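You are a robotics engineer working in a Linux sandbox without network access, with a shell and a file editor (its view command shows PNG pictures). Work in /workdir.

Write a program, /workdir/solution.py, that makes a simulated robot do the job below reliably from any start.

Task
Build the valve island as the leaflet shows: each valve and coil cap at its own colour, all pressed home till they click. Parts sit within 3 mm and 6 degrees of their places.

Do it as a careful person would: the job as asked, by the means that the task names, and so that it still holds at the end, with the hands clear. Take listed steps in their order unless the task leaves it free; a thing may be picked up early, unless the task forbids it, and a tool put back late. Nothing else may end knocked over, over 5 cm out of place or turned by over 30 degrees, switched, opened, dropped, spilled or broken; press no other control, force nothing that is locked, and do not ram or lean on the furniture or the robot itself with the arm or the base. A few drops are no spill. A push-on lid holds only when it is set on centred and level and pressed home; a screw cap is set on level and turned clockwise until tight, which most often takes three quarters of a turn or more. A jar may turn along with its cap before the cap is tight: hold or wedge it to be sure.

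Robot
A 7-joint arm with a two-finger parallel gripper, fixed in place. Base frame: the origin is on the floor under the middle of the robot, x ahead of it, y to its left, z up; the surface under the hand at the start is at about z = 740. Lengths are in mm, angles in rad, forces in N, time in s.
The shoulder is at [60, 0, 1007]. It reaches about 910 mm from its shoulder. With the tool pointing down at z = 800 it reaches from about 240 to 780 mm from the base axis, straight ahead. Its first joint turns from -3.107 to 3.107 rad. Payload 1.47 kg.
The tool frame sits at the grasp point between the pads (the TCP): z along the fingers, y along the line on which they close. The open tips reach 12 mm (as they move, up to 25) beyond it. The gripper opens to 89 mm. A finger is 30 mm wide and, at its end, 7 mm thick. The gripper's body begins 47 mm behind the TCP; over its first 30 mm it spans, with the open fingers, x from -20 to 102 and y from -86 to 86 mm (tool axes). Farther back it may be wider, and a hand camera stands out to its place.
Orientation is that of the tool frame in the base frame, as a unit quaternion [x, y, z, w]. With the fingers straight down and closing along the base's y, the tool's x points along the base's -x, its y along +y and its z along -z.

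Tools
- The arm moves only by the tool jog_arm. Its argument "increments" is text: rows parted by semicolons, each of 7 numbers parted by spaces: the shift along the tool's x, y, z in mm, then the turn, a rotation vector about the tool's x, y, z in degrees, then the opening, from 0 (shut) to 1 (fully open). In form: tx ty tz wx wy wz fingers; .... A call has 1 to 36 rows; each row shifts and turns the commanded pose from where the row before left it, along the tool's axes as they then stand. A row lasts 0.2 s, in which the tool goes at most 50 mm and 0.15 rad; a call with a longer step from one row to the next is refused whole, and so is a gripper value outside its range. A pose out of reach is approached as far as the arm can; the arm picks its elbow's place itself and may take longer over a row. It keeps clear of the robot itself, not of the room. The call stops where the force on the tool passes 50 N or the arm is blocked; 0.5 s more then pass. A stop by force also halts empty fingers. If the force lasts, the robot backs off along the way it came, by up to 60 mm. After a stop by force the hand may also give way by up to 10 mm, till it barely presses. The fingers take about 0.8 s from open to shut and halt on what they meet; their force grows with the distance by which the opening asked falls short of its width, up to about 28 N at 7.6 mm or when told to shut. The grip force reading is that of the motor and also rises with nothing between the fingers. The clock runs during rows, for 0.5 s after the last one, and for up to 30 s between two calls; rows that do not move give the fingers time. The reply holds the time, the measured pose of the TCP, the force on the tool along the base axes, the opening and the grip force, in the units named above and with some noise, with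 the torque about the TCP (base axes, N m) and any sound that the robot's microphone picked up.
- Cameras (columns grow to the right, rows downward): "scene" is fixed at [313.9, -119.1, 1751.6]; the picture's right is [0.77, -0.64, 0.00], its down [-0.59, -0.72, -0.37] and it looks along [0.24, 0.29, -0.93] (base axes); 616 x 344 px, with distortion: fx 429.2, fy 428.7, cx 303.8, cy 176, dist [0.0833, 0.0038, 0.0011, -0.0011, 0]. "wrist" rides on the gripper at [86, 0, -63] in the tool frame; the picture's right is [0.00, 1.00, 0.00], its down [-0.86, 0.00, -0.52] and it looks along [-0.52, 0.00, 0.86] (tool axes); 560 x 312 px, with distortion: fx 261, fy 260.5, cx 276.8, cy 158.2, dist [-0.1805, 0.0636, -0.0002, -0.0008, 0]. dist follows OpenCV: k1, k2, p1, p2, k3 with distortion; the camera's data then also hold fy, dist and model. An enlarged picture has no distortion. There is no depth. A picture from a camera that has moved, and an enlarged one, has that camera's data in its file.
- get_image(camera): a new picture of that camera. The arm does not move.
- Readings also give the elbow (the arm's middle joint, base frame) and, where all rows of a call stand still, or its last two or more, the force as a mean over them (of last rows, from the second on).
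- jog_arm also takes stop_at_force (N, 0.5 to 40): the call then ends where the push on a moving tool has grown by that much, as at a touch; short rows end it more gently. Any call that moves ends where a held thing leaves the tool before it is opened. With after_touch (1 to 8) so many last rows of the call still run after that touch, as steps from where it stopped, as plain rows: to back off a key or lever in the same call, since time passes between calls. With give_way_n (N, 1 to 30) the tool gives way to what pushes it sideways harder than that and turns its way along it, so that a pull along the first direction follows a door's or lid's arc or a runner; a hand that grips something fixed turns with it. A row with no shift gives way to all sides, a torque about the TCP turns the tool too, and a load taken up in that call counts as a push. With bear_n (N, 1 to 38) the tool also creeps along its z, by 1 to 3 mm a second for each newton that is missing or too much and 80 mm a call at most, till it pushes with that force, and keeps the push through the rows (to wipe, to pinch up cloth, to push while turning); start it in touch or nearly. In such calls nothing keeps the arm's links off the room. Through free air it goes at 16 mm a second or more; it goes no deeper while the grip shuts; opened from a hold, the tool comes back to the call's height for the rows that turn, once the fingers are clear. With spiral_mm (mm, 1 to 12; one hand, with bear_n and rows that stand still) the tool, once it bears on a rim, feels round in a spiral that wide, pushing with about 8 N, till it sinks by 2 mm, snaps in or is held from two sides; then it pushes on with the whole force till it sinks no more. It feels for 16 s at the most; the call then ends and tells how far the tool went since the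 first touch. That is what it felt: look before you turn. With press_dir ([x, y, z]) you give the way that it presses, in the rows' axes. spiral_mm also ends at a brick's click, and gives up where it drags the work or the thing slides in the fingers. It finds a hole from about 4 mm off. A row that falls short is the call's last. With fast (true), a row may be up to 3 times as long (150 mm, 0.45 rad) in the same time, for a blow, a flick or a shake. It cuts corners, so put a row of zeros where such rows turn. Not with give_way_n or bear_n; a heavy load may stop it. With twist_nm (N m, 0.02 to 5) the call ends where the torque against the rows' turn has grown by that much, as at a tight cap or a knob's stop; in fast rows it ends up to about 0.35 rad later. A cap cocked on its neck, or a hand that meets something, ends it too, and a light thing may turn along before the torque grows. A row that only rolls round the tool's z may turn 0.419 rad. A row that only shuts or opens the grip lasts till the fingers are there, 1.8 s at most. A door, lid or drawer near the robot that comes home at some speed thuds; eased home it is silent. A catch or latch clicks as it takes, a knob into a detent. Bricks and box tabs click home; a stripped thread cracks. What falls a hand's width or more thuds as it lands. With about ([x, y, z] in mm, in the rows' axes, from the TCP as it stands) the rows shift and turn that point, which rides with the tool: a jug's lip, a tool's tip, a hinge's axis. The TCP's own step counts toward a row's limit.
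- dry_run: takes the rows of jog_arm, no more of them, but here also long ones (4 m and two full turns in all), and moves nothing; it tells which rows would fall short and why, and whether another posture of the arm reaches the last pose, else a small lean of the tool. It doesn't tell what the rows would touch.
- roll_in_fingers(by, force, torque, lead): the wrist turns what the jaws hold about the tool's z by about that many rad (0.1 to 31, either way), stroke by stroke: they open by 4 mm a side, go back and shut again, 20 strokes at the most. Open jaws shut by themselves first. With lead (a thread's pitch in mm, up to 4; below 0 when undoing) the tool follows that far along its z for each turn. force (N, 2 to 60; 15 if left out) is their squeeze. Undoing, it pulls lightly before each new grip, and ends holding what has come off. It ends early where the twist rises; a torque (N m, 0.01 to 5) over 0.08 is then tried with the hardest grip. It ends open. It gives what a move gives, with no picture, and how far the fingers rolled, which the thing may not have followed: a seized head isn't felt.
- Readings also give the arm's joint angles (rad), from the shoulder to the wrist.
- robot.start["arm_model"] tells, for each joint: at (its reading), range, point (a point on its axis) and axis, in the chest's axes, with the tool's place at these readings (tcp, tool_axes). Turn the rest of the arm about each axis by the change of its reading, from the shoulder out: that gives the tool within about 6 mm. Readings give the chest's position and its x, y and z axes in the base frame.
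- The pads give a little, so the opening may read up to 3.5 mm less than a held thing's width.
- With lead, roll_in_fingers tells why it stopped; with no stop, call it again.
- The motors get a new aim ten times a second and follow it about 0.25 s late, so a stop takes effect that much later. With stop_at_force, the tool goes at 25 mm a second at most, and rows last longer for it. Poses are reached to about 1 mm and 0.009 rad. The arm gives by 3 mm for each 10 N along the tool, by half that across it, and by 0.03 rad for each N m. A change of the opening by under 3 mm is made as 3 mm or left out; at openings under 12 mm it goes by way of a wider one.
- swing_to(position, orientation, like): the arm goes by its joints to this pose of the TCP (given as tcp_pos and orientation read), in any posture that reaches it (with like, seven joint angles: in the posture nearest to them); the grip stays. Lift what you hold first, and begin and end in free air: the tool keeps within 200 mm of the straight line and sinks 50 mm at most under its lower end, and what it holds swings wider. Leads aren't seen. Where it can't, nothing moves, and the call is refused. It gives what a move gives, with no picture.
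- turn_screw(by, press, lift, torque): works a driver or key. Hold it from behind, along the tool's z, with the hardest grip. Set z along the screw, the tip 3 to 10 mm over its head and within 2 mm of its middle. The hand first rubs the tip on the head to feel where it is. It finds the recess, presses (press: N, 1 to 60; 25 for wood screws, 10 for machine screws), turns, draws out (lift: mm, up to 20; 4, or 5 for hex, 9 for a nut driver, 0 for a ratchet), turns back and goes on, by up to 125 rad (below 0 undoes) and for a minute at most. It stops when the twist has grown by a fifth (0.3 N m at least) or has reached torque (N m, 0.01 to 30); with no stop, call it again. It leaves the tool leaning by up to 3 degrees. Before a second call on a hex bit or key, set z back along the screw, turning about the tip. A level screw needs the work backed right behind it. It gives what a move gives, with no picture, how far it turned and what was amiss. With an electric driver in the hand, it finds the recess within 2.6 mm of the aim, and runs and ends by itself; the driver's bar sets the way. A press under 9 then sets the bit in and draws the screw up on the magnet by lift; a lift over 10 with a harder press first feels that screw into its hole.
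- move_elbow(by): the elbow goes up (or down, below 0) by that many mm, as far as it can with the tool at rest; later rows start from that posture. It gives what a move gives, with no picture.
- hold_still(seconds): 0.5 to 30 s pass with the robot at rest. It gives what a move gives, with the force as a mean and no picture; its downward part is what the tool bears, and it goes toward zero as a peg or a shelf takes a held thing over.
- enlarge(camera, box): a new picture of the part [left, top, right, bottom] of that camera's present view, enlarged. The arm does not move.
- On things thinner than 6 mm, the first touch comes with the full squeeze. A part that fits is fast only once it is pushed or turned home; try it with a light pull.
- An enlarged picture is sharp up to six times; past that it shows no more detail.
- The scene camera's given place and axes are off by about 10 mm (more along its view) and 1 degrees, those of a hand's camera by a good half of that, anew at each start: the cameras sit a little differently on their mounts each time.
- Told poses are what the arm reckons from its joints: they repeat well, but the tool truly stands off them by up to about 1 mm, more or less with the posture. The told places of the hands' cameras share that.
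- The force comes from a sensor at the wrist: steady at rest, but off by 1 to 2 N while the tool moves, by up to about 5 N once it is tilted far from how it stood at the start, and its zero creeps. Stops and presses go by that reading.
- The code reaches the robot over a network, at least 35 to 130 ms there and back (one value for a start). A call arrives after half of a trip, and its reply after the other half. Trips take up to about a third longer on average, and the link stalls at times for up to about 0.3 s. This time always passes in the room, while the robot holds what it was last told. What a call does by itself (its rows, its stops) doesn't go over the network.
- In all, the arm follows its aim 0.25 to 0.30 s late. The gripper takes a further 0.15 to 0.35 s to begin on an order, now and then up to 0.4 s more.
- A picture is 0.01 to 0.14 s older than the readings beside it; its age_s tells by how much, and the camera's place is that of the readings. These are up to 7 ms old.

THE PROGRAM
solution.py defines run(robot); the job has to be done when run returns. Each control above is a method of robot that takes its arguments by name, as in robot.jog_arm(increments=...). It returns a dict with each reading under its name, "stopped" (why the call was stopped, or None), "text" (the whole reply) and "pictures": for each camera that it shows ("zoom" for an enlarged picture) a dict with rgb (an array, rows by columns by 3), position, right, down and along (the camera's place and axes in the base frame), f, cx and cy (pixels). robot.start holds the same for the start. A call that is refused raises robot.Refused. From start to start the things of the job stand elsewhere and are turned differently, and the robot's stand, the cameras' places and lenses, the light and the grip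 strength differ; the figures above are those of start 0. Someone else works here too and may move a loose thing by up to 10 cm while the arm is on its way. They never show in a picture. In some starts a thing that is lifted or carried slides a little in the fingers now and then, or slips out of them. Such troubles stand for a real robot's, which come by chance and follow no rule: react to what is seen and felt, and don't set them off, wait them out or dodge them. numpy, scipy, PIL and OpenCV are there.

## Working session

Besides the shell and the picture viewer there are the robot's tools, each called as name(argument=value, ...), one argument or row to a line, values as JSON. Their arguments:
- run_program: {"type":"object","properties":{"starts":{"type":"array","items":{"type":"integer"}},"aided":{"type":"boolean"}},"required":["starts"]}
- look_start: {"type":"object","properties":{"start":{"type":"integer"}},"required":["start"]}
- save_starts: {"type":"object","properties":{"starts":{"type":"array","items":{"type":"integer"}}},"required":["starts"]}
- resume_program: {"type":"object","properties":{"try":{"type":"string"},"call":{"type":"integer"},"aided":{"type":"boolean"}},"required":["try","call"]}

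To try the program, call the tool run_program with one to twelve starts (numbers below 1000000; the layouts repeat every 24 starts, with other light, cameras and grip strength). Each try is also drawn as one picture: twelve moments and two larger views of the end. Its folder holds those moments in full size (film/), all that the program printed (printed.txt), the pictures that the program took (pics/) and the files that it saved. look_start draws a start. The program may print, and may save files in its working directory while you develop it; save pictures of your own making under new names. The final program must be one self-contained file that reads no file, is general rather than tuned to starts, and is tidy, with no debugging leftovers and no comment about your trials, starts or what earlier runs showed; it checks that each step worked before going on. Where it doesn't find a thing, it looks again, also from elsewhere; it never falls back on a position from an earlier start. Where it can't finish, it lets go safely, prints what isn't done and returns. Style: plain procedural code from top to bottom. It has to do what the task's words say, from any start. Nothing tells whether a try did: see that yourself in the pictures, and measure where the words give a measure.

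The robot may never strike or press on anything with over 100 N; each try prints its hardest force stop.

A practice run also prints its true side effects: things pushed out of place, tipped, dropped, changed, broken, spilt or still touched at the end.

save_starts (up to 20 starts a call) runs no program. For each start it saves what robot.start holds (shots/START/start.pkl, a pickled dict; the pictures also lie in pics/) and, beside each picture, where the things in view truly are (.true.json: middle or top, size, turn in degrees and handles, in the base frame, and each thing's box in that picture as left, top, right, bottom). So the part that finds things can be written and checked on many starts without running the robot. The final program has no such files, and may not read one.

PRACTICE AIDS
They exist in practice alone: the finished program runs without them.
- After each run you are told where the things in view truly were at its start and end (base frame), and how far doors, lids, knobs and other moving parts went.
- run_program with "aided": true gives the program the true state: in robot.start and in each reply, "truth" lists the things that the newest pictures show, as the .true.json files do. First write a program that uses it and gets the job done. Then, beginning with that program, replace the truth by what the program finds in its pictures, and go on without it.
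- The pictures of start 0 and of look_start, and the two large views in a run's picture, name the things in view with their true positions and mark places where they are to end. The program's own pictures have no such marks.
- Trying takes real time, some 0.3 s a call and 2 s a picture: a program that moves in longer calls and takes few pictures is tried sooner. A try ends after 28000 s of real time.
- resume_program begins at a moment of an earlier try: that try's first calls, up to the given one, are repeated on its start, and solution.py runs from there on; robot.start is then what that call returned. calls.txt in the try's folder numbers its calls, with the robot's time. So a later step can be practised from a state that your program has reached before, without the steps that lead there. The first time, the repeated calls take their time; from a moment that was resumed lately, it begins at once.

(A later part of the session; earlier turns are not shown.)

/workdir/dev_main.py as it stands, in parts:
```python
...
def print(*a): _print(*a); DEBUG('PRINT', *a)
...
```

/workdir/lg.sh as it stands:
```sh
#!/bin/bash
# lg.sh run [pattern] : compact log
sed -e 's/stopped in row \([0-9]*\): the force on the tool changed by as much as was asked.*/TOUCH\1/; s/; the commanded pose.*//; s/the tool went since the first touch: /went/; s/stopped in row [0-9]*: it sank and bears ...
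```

run_program(
  starts=[0,4,11,12],
  aided=true,
)

```text
start 0: the program ran to its end; ended at 1578 s after 987 calls; force stops 0; side effects: none; picture: runs/029_start0/film.png
truly, at the start (base frame, mm): solenoid coil middle [674.0, -2.0, 753.0], turned 163.0 degrees; solenoid coil middle [574.0, -181.0, 762.0], turned 101.0 degrees; solenoid coil middle [707.0, 57.0, 753.0], turned 10.0 degrees; solenoid coil middle [760.0, -143.0, 753.0], turned 95.0 degrees; green valve middle [432.0, 437.0, 752.0], turned -67.0 degrees; green coil cap middle [525.0, -98.0, 756.0], turned -82.0 degrees; blue valve middle [410.0, 277.0, 752.0], turned 23.0 degrees; blue coil cap middle [532.0, -148.0, 756.0], turned -82.0 degrees; red valve middle [599.0, 409.0, 787.0], turned -90.0 degrees; red coil cap middle [539.0, -197.0, 756.0], turned -82.0 degrees; yellow valve middle [599.0, 337.0, 787.0], turned -90.0 degrees; yellow coil cap middle [664.0, 91.0, 747.0], turned 32.0 degrees; bronze silencer middle [504.0, 47.0, 747.0], turned 136.0 degrees; bronze silencer middle [533.0, 118.0, 751.0], turned 1.0 degrees; inlet elbow middle [604.0, 281.0, 749.0], turned -46.0 degrees; clear barrel middle [512.0, -393.0, 784.0], turned -90.0 degrees
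truly, at the end (base frame, mm): solenoid coil middle [587.0, 153.0, 813.0], turned -91.0 degrees; solenoid coil middle [587.0, 109.0, 813.0], turned -90.0 degrees; solenoid coil middle [587.0, 65.0, 813.0], turned -90.0 degrees; solenoid coil middle [586.0, 197.0, 813.0], turned -91.0 degrees; green valve middle [577.0, 197.0, 799.0], turned -90.0 degrees; green coil cap middle [587.0, 197.0, 834.0], turned 8.0 degrees; blue valve middle [577.0, 153.0, 799.0], turned -90.0 degrees; blue coil cap middle [587.0, 153.0, 834.0], turned 8.0 degrees; red valve middle [577.0, 109.0, 799.0], turned -90.0 degrees; red coil cap middle [587.0, 109.0, 834.0], turned -49.0 degrees; yellow valve middle [577.0, 65.0, 799.0], turned -90.0 degrees; yellow coil cap middle [587.0, 65.0, 834.0], turned 16.0 degrees; bronze silencer middle [560.0, 23.0, 780.0], turned 153.0 degrees; bronze silencer middle [594.0, 23.0, 780.0], turned -150.0 degrees; inlet elbow middle [572.0, 243.0, 781.0], turned -89.0 degrees; coil board middle [564.0, -143.0, 750.0], turned -82.0 degrees
red valve: the hand met something, or lost what it held
silencer: the fingers did not close on the part as they should
elbow: the fingers did not close on the part as they should
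The valve island is built.

start 4: the program ran to its end; ended at 1548 s after 1031 calls; force stops 0; side effects: none; picture: runs/029_start4/film.png
truly, at the start (base frame, mm): solenoid coil middle [131.0, -617.0, 762.0], turned 180.0 degrees; solenoid coil middle [-14.0, -637.0, 753.0], turned -96.0 degrees; solenoid coil middle [210.0, -683.0, 753.0], turned 123.0 degrees; solenoid coil middle [36.0, -768.0, 753.0], turned 49.0 degrees; green valve middle [583.0, -362.0, 756.0], turned 84.0 degrees; green coil cap middle [145.0, -555.0, 756.0], turned 180.0 degrees; blue valve middle [484.0, -426.0, 758.0], turned 174.0 degrees; blue coil cap middle [95.0, -555.0, 756.0], turned 180.0 degrees; red valve middle [644.0, -500.0, 763.0], turned -6.0 degrees; red coil cap middle [-9.0, -417.0, 747.0], turned -3.0 degrees; yellow valve middle [526.0, -568.0, 761.0], turned 132.0 degrees; yellow coil cap middle [108.0, -454.0, 749.0], turned 0.0 degrees; bronze silencer middle [372.0, -497.0, 747.0], turned 92.0 degrees; bronze silencer middle [58.0, -594.0, 756.0], turned 104.0 degrees; inlet elbow middle [339.0, -468.0, 758.0], turned -122.0 degrees
truly, at the end (base frame, mm): solenoid coil middle [309.0, -588.0, 813.0], turned -180.0 degrees; solenoid coil middle [353.0, -586.0, 813.0], turned 180.0 degrees; solenoid coil middle [265.0, -587.0, 813.0], turned 180.0 degrees; solenoid coil middle [397.0, -587.0, 813.0], turned 180.0 degrees; green valve middle [397.0, -577.0, 799.0], turned -180.0 degrees; green coil cap middle [397.0, -587.0, 834.0], turned -145.0 degrees; blue valve middle [353.0, -577.0, 799.0], turned 180.0 degrees; blue coil cap middle [353.0, -587.0, 834.0], turned 166.0 degrees; red valve middle [309.0, -577.0, 799.0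], turned 180.0 degrees; red coil cap middle [309.0, -587.0, 834.0], turned 25.0 degrees; yellow valve middle [265.0, -577.0, 799.0], turned -180.0 degrees; yellow coil cap middle [265.0, -587.0, 834.0], turned -3.0 degrees; bronze silencer middle [223.0, -594.0, 780.0], turned 121.0 degrees; bronze silencer middle [223.0, -560.0, 780.0], turned 59.0 degrees; inlet elbow middle [443.0, -572.0, 781.0], turned 178.0 degrees; coil board middle [95.0, -587.0, 750.0], turned -180.0 degrees
red valve: a swing was refused: it found no way there; nothing moved
red valve: a swing was refused: it found no way there; nothing moved
coil: the fingers did not close on the part as they should
coil: a swing was refused: it found no way there; nothing moved
coil: the part is not where it was
yellow cap: a swing was refused: it found no way there; nothing moved
The valve island is built.

start 11: the program ran to its end; ended at 1449 s after 985 calls; force stops 0; side effects: none; picture: runs/029_start11/film.png
truly, at the start (base frame, mm): solenoid coil middle [498.0, -492.0, 759.0], turned -10.0 degrees; solenoid coil middle [390.0, -554.0, 762.0], turned -141.0 degrees; solenoid coil middle [475.0, -590.0, 762.0], turned -155.0 degrees; solenoid coil middle [557.0, -648.0, 753.0], turned 93.0 degrees; green valve middle [615.0, -4.0, 758.0], turned 154.0 degrees; green coil cap middle [620.0, -410.0, 747.0], turned 67.0 degrees; blue valve middle [585.0, -96.0, 767.0], turned 165.0 degrees; blue coil cap middle [378.0, -503.0, 756.0], turned 80.0 degrees; red valve middle [810.0, -34.0, 752.0], turned -51.0 degrees; red coil cap middle [341.0, -514.0, 756.0], turned -141.0 degrees; yellow valve middle [741.0, -166.0, 761.0], turned 152.0 degrees; yellow coil cap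 middle [373.0, -380.0, 756.0], turned 52.0 degrees; bronze silencer middle [257.0, -375.0, 747.0], turned -168.0 degrees; bronze silencer middle [530.0, -225.0, 747.0], turned 154.0 degrees; inlet elbow middle [708.0, 2.0, 749.0], turned 71.0 degrees; valve board middle [719.0, -105.0, 750.0], turned -115.0 degrees
truly, at the end (base frame, mm): solenoid coil middle [594.0, -307.0, 813.0], turned -135.0 degrees; solenoid coil middle [562.0, -339.0, 813.0], turned -135.0 degrees; solenoid coil middle [531.0, -369.0, 813.0], turned -137.0 degrees; solenoid coil middle [624.0, -276.0, 813.0], turned -135.0 degrees; green valve middle [618.0, -269.0, 799.0], turned -135.0 degrees; green coil cap middle [625.0, -276.0, 834.0], turned 61.0 degrees; blue valve middle [587.0, -300.0, 799.0], turned -135.0 degrees; blue coil cap middle [594.0, -307.0, 834.0], turned 87.0 degrees; red valve middle [556.0, -331.0, 799.0], turned -135.0 degrees; red coil cap middle [563.0, -338.0, 834.0], turned -168.0 degrees; yellow valve middle [525.0, -362.0, 799.0], turned -135.0 degrees; yellow coil cap middle [532.0, -369.0, 834.0], turned -6.0 degrees; bronze silencer middle [507.0, -404.0, 780.0], turned 100.0 degrees; bronze silencer middle [483.0, -380.0, 780.0], turned 102.0 degrees; inlet elbow middle [647.0, -233.0, 781.0], turned -134.0 degrees; valve island leaflet middle [781.0, -491.0, 873.0], turned -133.0 degrees
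The valve island is built.

start 12: the program ran to its end; ended at 1460 s after 948 calls; force stops 0; side effects: none; picture: runs/029_start12/film.png
truly, at the start (base frame, mm): solenoid coil middle [640.0, 155.0, 762.0], turned 135.0 degrees; solenoid coil middle [609.0, 89.0, 762.0], turned 60.0 degrees; solenoid coil middle [674.0, 236.0, 753.0], turned -98.0 degrees; solenoid coil middle [746.0, 60.0, 753.0], turned -155.0 degrees; green valve middle [418.0, 678.0, 758.0], turned 171.0 degrees; green coil cap middle [493.0, 234.0, 747.0], turned -164.0 degrees; blue valve middle [386.0, 595.0, 753.0], turned 174.0 degrees; blue coil cap middle [545.0, 53.0, 756.0], turned 69.0 degrees; red valve middle [584.0, 664.0, 764.0], turned 81.0 degrees; red coil cap middle [517.0, -18.0, 747.0], turned 169.0 degrees; yellow valve middle [535.0, 516.0, 760.0], turned -99.0 degrees; yellow coil cap middle [447.0, 247.0, 747.0], turned -50.0 degrees; bronze silencer middle [472.0, 333.0, 747.0], turned 83.0 degrees; bronze silencer middle [620.0, 269.0, 751.0], turned 6.0 degrees; inlet elbow middle [719.0, 431.0, 758.0], turned -72.0 degrees
truly, at the end (base frame, mm): solenoid coil middle [586.0, 353.0, 813.0], turned -90.0 degrees; solenoid coil middle [587.0, 397.0, 813.0], turned -90.0 degrees; solenoid coil middle [587.0, 265.0, 813.0], turned -90.0 degrees; solenoid coil middle [587.0, 310.0, 813.0], turned -90.0 degrees; green valve middle [577.0, 397.0, 799.0], turned -90.0 degrees; green coil cap middle [587.0, 397.0, 834.0], turned 144.0 degrees; blue valve middle [577.0, 353.0, 799.0], turned -90.0 degrees; blue coil cap middle [587.0, 353.0, 834.0], turned 156.0 degrees; red valve middle [577.0, 309.0, 799.0], turned -90.0 degrees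; red coil cap middle [587.0, 309.0, 834.0], turned 100.0 degrees; yellow valve middle [577.0, 265.0, 799.0], turned -90.0 degrees; yellow coil cap middle [587.0, 265.0, 834.0], turned -8.0 degrees; bronze silencer middle [594.0, 223.0, 780.0], turned -151.0 degrees; bronze silencer middle [560.0, 223.0, 780.0], turned 147.0 degrees; inlet elbow middle [571.0, 443.0, 781.0], turned -88.0 degrees; valve island leaflet middle [857.0, 325.0, 873.0], turned -91.0 degrees
red valve: the fingers did not close on the part as they should
red valve: the fingers did not close on the part as they should
silencer: the fingers did not close on the part as they should
The valve island is built.
```

View /workdir/runs/029_start11/film.png

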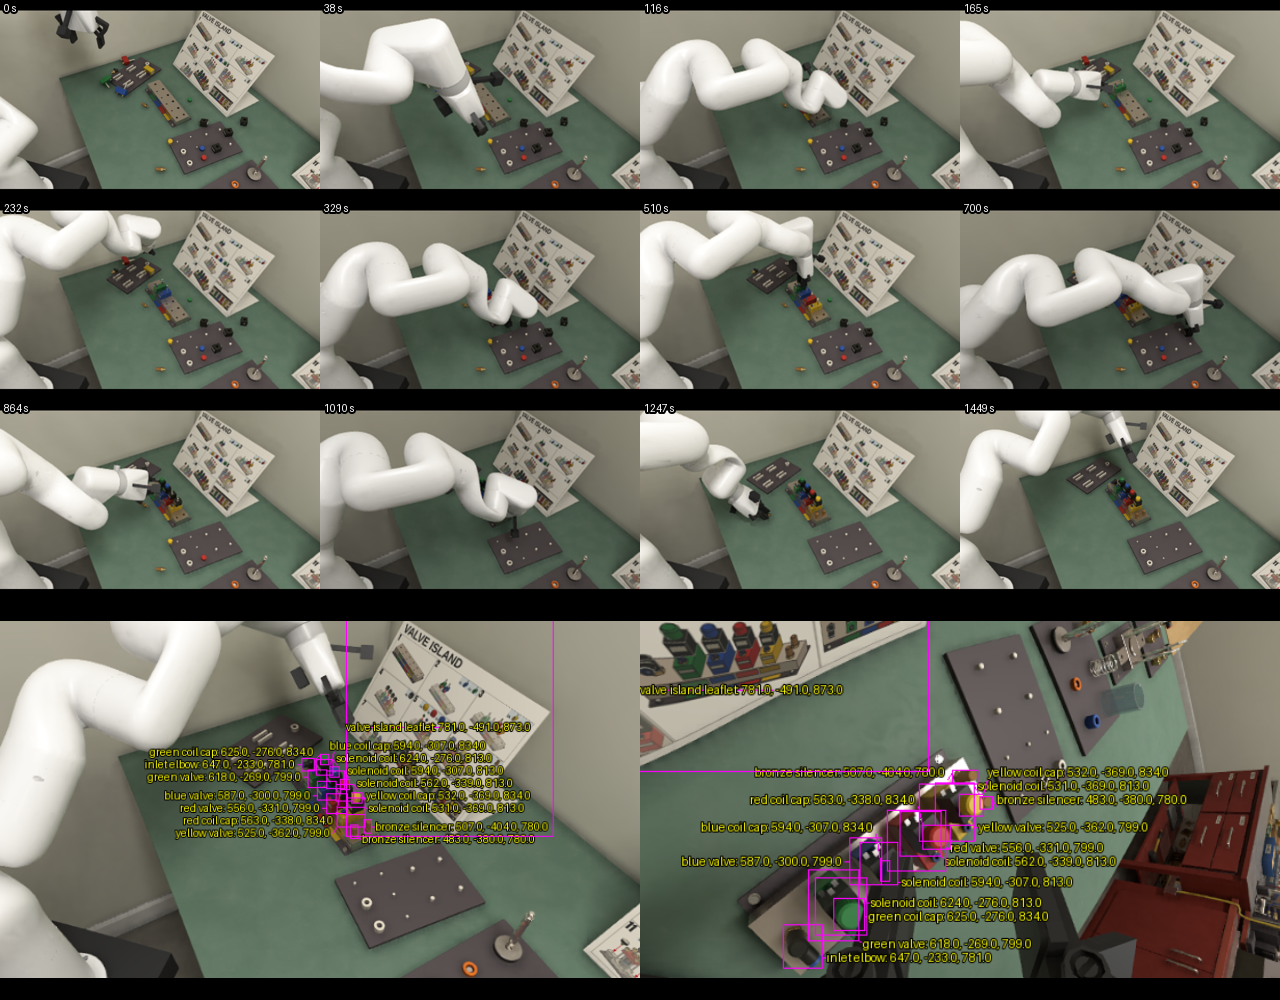

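```bash
cd /workdir && cat > sm.py <<'E'
import sys,re,glob
# one line per part step
for d in sorted(sum((glob.glob(f'/workdir/runs/{a}*') for a in sys.argv[1:]),[])):
    print('==',d.split('/')[-1]); line=''; lastF=''
    for l in open(d+'/log.txt'):
        m=re.match(r'\[(\d+) \d+s\] *([^:]*): ?(.*)',l.strip())
        if not m: continue
        n,tag,s=m.groups()
        if tag=='move':
            w=re.match(r'(.*) cost (\S+) axis .* lean (\S+) w(\S+) .* way (\d+)',s)
            line+=f' |{n} {"".join(x[:3] for x in w[1].split())} {w[3]}'+('' if w[5]=='0' else '*')
        elif tag=='push': lastF=re.search(r'F\[(.*?)\]',s)[1].split()[-1]
        elif tag=='felt': line+=' felt'
        elif tag in('pressed','top press'): line+=(' TOP' if tag[0]=='t' else ' ')+f'{float(lastF or 0):.0f}N'; lastF=''
        elif tag=='reply' and 'heard' in s: line+=' '+s.split('heard: ')[1].split(' ;')[0].replace('snap','!')
        elif tag=='reply' and 'left the tool' in s: line+=' LOST'
        elif tag=='glance' and 'FAR' in s: line+=' FAR'
        elif tag=='turned': line+=' turn'+s.split()[0]
        elif tag=='survey': line+=f' survey{n}'+s[8:].replace('[]','')
        elif tag=='PRINT': line+=f' <<{n} {s.split(": ")[-1][:22]}>>'
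    print(line)
E
python3 sm.py 029
```

```text
== 029_start0
 survey64 |70 sil 5/4* |95 greval 30/60 ! 17N |133 bluval 31/60 ! 18N |170 redval 6/0 FAR LOST <<180 the hand met something>> survey236 |242 redval 0/0 ! 17N |277 yelval 2/0 felt ! 24N |320 coi 15/15 felt 38N |363 coi 0/0 felt 38N |407 coi 1/0 felt 38N |449 coi 1/0 felt 38N |491 grecap 3/0 ! 17N |526 blucap 3/0 ! 23N |562 redcap 1/0 ! 16N |597 yelcap 2/0 ! 17N |632 sil 50/45 ! 16N |668 sil 4/4* <<677 the fingers did not cl>> |685 sil 13/11* |709 sil 50/45 felt 19N turn7.3 turn-5.1 ! TOP21N |801 elb 7/30* <<811 the fingers did not cl>> |819 elb 3/15* FAR FAR |842 elb 8/3* |865 elb 8/3* |888 elb 8/3* |911 elb 7/3* |934 elb 50/45 FAR ! 17N <<987 The valve island is bu>>
== 029_start11
 survey66 |72 greval 36/60 ! 25N TOP44N |135 bluval 17/30 ! 20N |174 redval 30/30* FAR |201 redval 45/45 felt ! 28N |246 yelval 45/45 ! 17N |285 coi 45/None |308 coi 0/0 FAR felt 38N |361 coi 20/0 38N |407 coi 1/0 felt 38N |456 coi 15/15 felt 38N |504 grecap 2/0 ! 16N |539 blucap 3/0 ! 17N |576 redcap 2/0 ! 2N |609 yelcap 1/0 ! 17N |645 sil 62/30 FAR felt ! 27N |689 sil 49/45 ! 14N |727 elb 3/15* |750 elb 35/60* survey815 |822 elb 35/60* survey890 |897 elb 35/60* |923 elb 1/0 felt ! 8N <<984 The valve island is bu>>
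== 029_start12
 survey71 |77 greval 20/15* FAR |101 greval 30/60 ! 24N |144 bluval 16/0* |166 bluval 29/60 ! 23N |205 redval 49/None FAR <<216 the fingers did not cl>> |223 redval 51/None <<233 the fingers did not cl>> |240 redval 47/15 ! 16N |278 yelval 3/15* |300 yelval 45/45 ! 13N |336 coi 0/0 38N |379 coi 0/0 38N |425 coi 14/15 38N |468 coi 0/0 felt 38N |512 grecap 2/0 ! 24N |551 blucap 1/0 ! 18N |588 redcap 14/15 ! 18N |622 yelcap 2/0 ! 22N |659 sil 5/4* <<669 the fingers did not cl>> |676 sil 10/11* |698 sil 64/30 ! 22N |736 sil 15/16* |762 sil 49/45 39N ! TOP28N turn-4.7 |843 elb 23/None |865 elb 15/50* |888 elb 59/30 ! 26N <<948 The valve island is bu>>
== 029_start4
 survey66 |74 greval 39/60 ! 14N |111 bluval 40/45 ! 17N |153 redval 43/30 <<162 it found no way there;>> |174 redval 45/45 <<185 it found no way there;>> thud survey237 |243 redval 30/60 ! 24N |285 yelval 28/60 ! 14N |324 coi 29/30 <<333 the fingers did not cl>> |341 coi 30/30 <<352 it found no way there;>> |365 coi 15/15 35N |416 coi 14/None <<421 the part is not where >> survey471 |477 coi 15/15* |500 coi 1/0 38N |547 coi 0/0 felt 38N |593 coi 1/0 felt 38N |639 grecap 2/0 ! 16N |676 blucap 2/0 ! 22N |716 redcap 1/0 ! 18N |752 yelcap 56/30 <<763 it found no way there;>> |778 yelcap 1/0 ! 15N |812 sil 50/45 ! 22N |851 sil 4/None |872 sil 49/45 ! 28N |913 elb 15/50* |937 elb 56/30 25N ! TOP33N <<1023 The valve island is bu>>
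```

```bash
cd /workdir && grep -h "refused:\|no way" runs/029_start*/log.txt | grep -v PRINT | cut -c1-150; ./lg.sh 029_start4 | awk -F'[][]' '$2>=174 && $2<=192'; for r in 0 4 12; do ./lg.sh 029_start$r | grep -B4 "did not close" | grep -v "misfit\|PRINT\|^--"; done
```

```text
[639 1341s] refused: [-0.9 -0.2 -0.1  2.5  1.7  0.4 -0.9] [-1.3 -0.6 -0.   3.   1.5  0.3 -0.9]
[55 63s] refused: [-1.  -0.5 -0.   2.3 -0.2  1.   0.6] [-1.5 -0.6 -0.   2.5 -0.   1.   0.1]
[162 361s] refused: [-0.7  0.8 -0.1  1.6 -0.1  0.1 -0. ] [-1.3  0.4 -0.1  1.5  0.6  1.2  1.5]
[185 416s] refused: [-1.2 -0.2 -0.2  2.8 -1.3 -0.5  0.7] [-1.3  0.1 -0.1  2.3 -0.2  0.3  1. ]
[186 418s] refused: [-1.2 -0.2 -0.2  2.8 -1.3 -0.5  0.7] [-1.  -0.  -0.   2.3  0.   0.8 -0.2]
[187 419s] refused: [-1.2 -0.2 -0.2  2.8 -1.3 -0.5  0.7] [-1.  -0.  -0.   2.3  0.   0.8 -0.2]
[188 421s] refused: [-1.2 -0.2 -0.2  2.8 -1.3 -0.5  0.7] [-1.  -0.  -0.   2.3  0.   0.8 -0.2]
[352 703s] refused: [-1.5  0.9  0.   1.1 -0.5  0.8 -2.1] [-1.3  0.8 -0.   1.2  0.1  0.9 -0.2]
[763 1519s] refused: [-1.3 -0.1 -0.1  2.9  0.2 -0.7 -0.1] [-1.3  0.2 -0.   2.3  0.4  0.2  0.7]
[174] inspect: red valve n3 c0.97 e0.50 err[-0.3 0.4 -0.1] tilt 90/90 yaw 162/131
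[174] misfit: 237.7 -34.0 90.3 -17.7 False
[174] move: red valve cost 3.3 axis [ 0. -1. -0.] lean 45/45 w53.7 open 62.0 way 0 at [ 26. -228. -20.]
[179] glance: red valve n1 c0.99 e0.66 err[-0.1 0.1 -0.1] tilt 90/90 yaw 163/131 near 0.66 far 0.66 moved [ 0.3 0.1 0.3 -0. -0.1 -0. ]
[183] grip: gap 54.0 for 53.7 slack [-0. 0. 0.6 0. 0. 0. ] F[-0.6, 0.2, 0.5]
[185] refused: [-1.2 -0.2 -0.2 2.8 -1.3 -0.5 0.7] [-1.3 0.1 -0.1 2.3 -0.2 0.3 1. ]
[185] PRINT: red valve: a swing was refused: it found no way there; nothing moved
[186] refused: [-1.2 -0.2 -0.2 2.8 -1.3 -0.5 0.7] [-1. -0. -0. 2.3 0. 0.8 -0.2]
[187] refused: [-1.2 -0.2 -0.2 2.8 -1.3 -0.5 0.7] [-1. -0. -0. 2.3 0. 0.8 -0.2]
[188] refused: [-1.2 -0.2 -0.2 2.8 -1.3 -0.5 0.7] [-1. -0. -0. 2.3 0. 0.8 -0.2]
[189] [-0.2, -0.3, 0.4] heard: thud
[668] move: silencer cost 8.0 axis [1. 0. 0.] lean 4/4 w15.0 open 24.0 way 4 at [ 91. -78. -24.]
[672] glance: silencer n1 c0.99 e0.63 err[ 1.2 -0.2 0.7] tilt 94/94 yaw -51/136 near 0.63 far 0.63 moved [0.2 0.2 0.2 0. 0. 0.1]
[676] grip: gap 8.5 for 15.0 slack [-0.1 0. -0.1 0. 0.2 -0. ] F[-2.4, -0.3, 10.6]
[801] move: elbow cost 7.9 axis [ 0. -0. -1.] lean 7/30 w37.0 open 46.0 way 29 at [-144. 37. -20.]
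[806] glance: elbow n1 c0.86 e0.36 err[ 0.7 -0. 1.6] tilt 84/94 yaw -101/-46 near 0.36 far 0.38 moved [ 0.2 0. 0.1 -0. -0. 0. ]
[810] grip: gap 6.0 for 37.0 slack [-0.1 0. 0.4 -0. 0.2 -0. ] F[0.2, -0.6, 7.0]
[324] move: coil cost 2.3 axis [0. 1. 0.] lean 29/30 w33.6 open 42.0 way 0 at [295. 191. -32.]
[328] glance: coil n1 c0.84 e0.57 err[0. 0. 0.] tilt 1/0 yaw 49/49 near 0.57 far 0.57 moved [-0.2 -0.4 -0.2 -0.1 0.1 -0. ]
[332] grip: gap 28.0 for 33.6 slack [-0.3 -0. -0.2 -0. 0.2 0. ] F[-0.5, -0.5, 0.8]
[205] move: red valve cost 1.5 axis [ 0. -1. -0.] lean 49/None w53.7 open 68.0 way 0 at [-357. 11. -22.]
[211] glance: red valve n1 c1.00 e0.62 err[-0.6 -1.2 -1.3] tilt 65/64 yaw 82/81 near 0.25 far 0.62 moved [-1. 0.4 -2.2 0.2 1.4 -0.1] FAR
[215] grip: gap 58.3 for 53.7 slack [ 0.1 -0. -0.3 0. 0.1 -0. ] F[-0.6, -0.2, -0.1]
[223] move: red valve cost 2.4 axis [ 0. -1. -0.] lean 51/None w53.7 open 64.0 way 0 at [-357. 10. -21.]
[228] glance: red valve n1 c0.99 e0.50 err[-0.5 -0.3 0. ] tilt 64/64 yaw 81/81 near 0.50 far 0.64 moved [-0. -0.1 -0.3 0.1 -0.3 -0.2]
[232] grip: gap 56.4 for 53.7 slack [ 0.3 0. 0.5 -0. -0.1 0. ] F[-1.0, -0.8, 2.1]
[659] move: silencer cost 8.0 axis [1. 0. 0.] lean 5/4 w15.0 open 24.0 way 4 at [ -3. -113. -24.]
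[664] glance: silencer n1 c0.98 e0.64 err[ 0.5 -0.1 0.5] tilt 95/94 yaw -97/83 near 0.64 far 0.64 moved [-0.1 -0.4 -0.1 -0. 0. 0. ]
[668] grip: gap 0.0 for 15.0 slack [ 0.3 0. 0.2 0. -0.1 0. ] F[-1.3, -2.7, 12.8]
```

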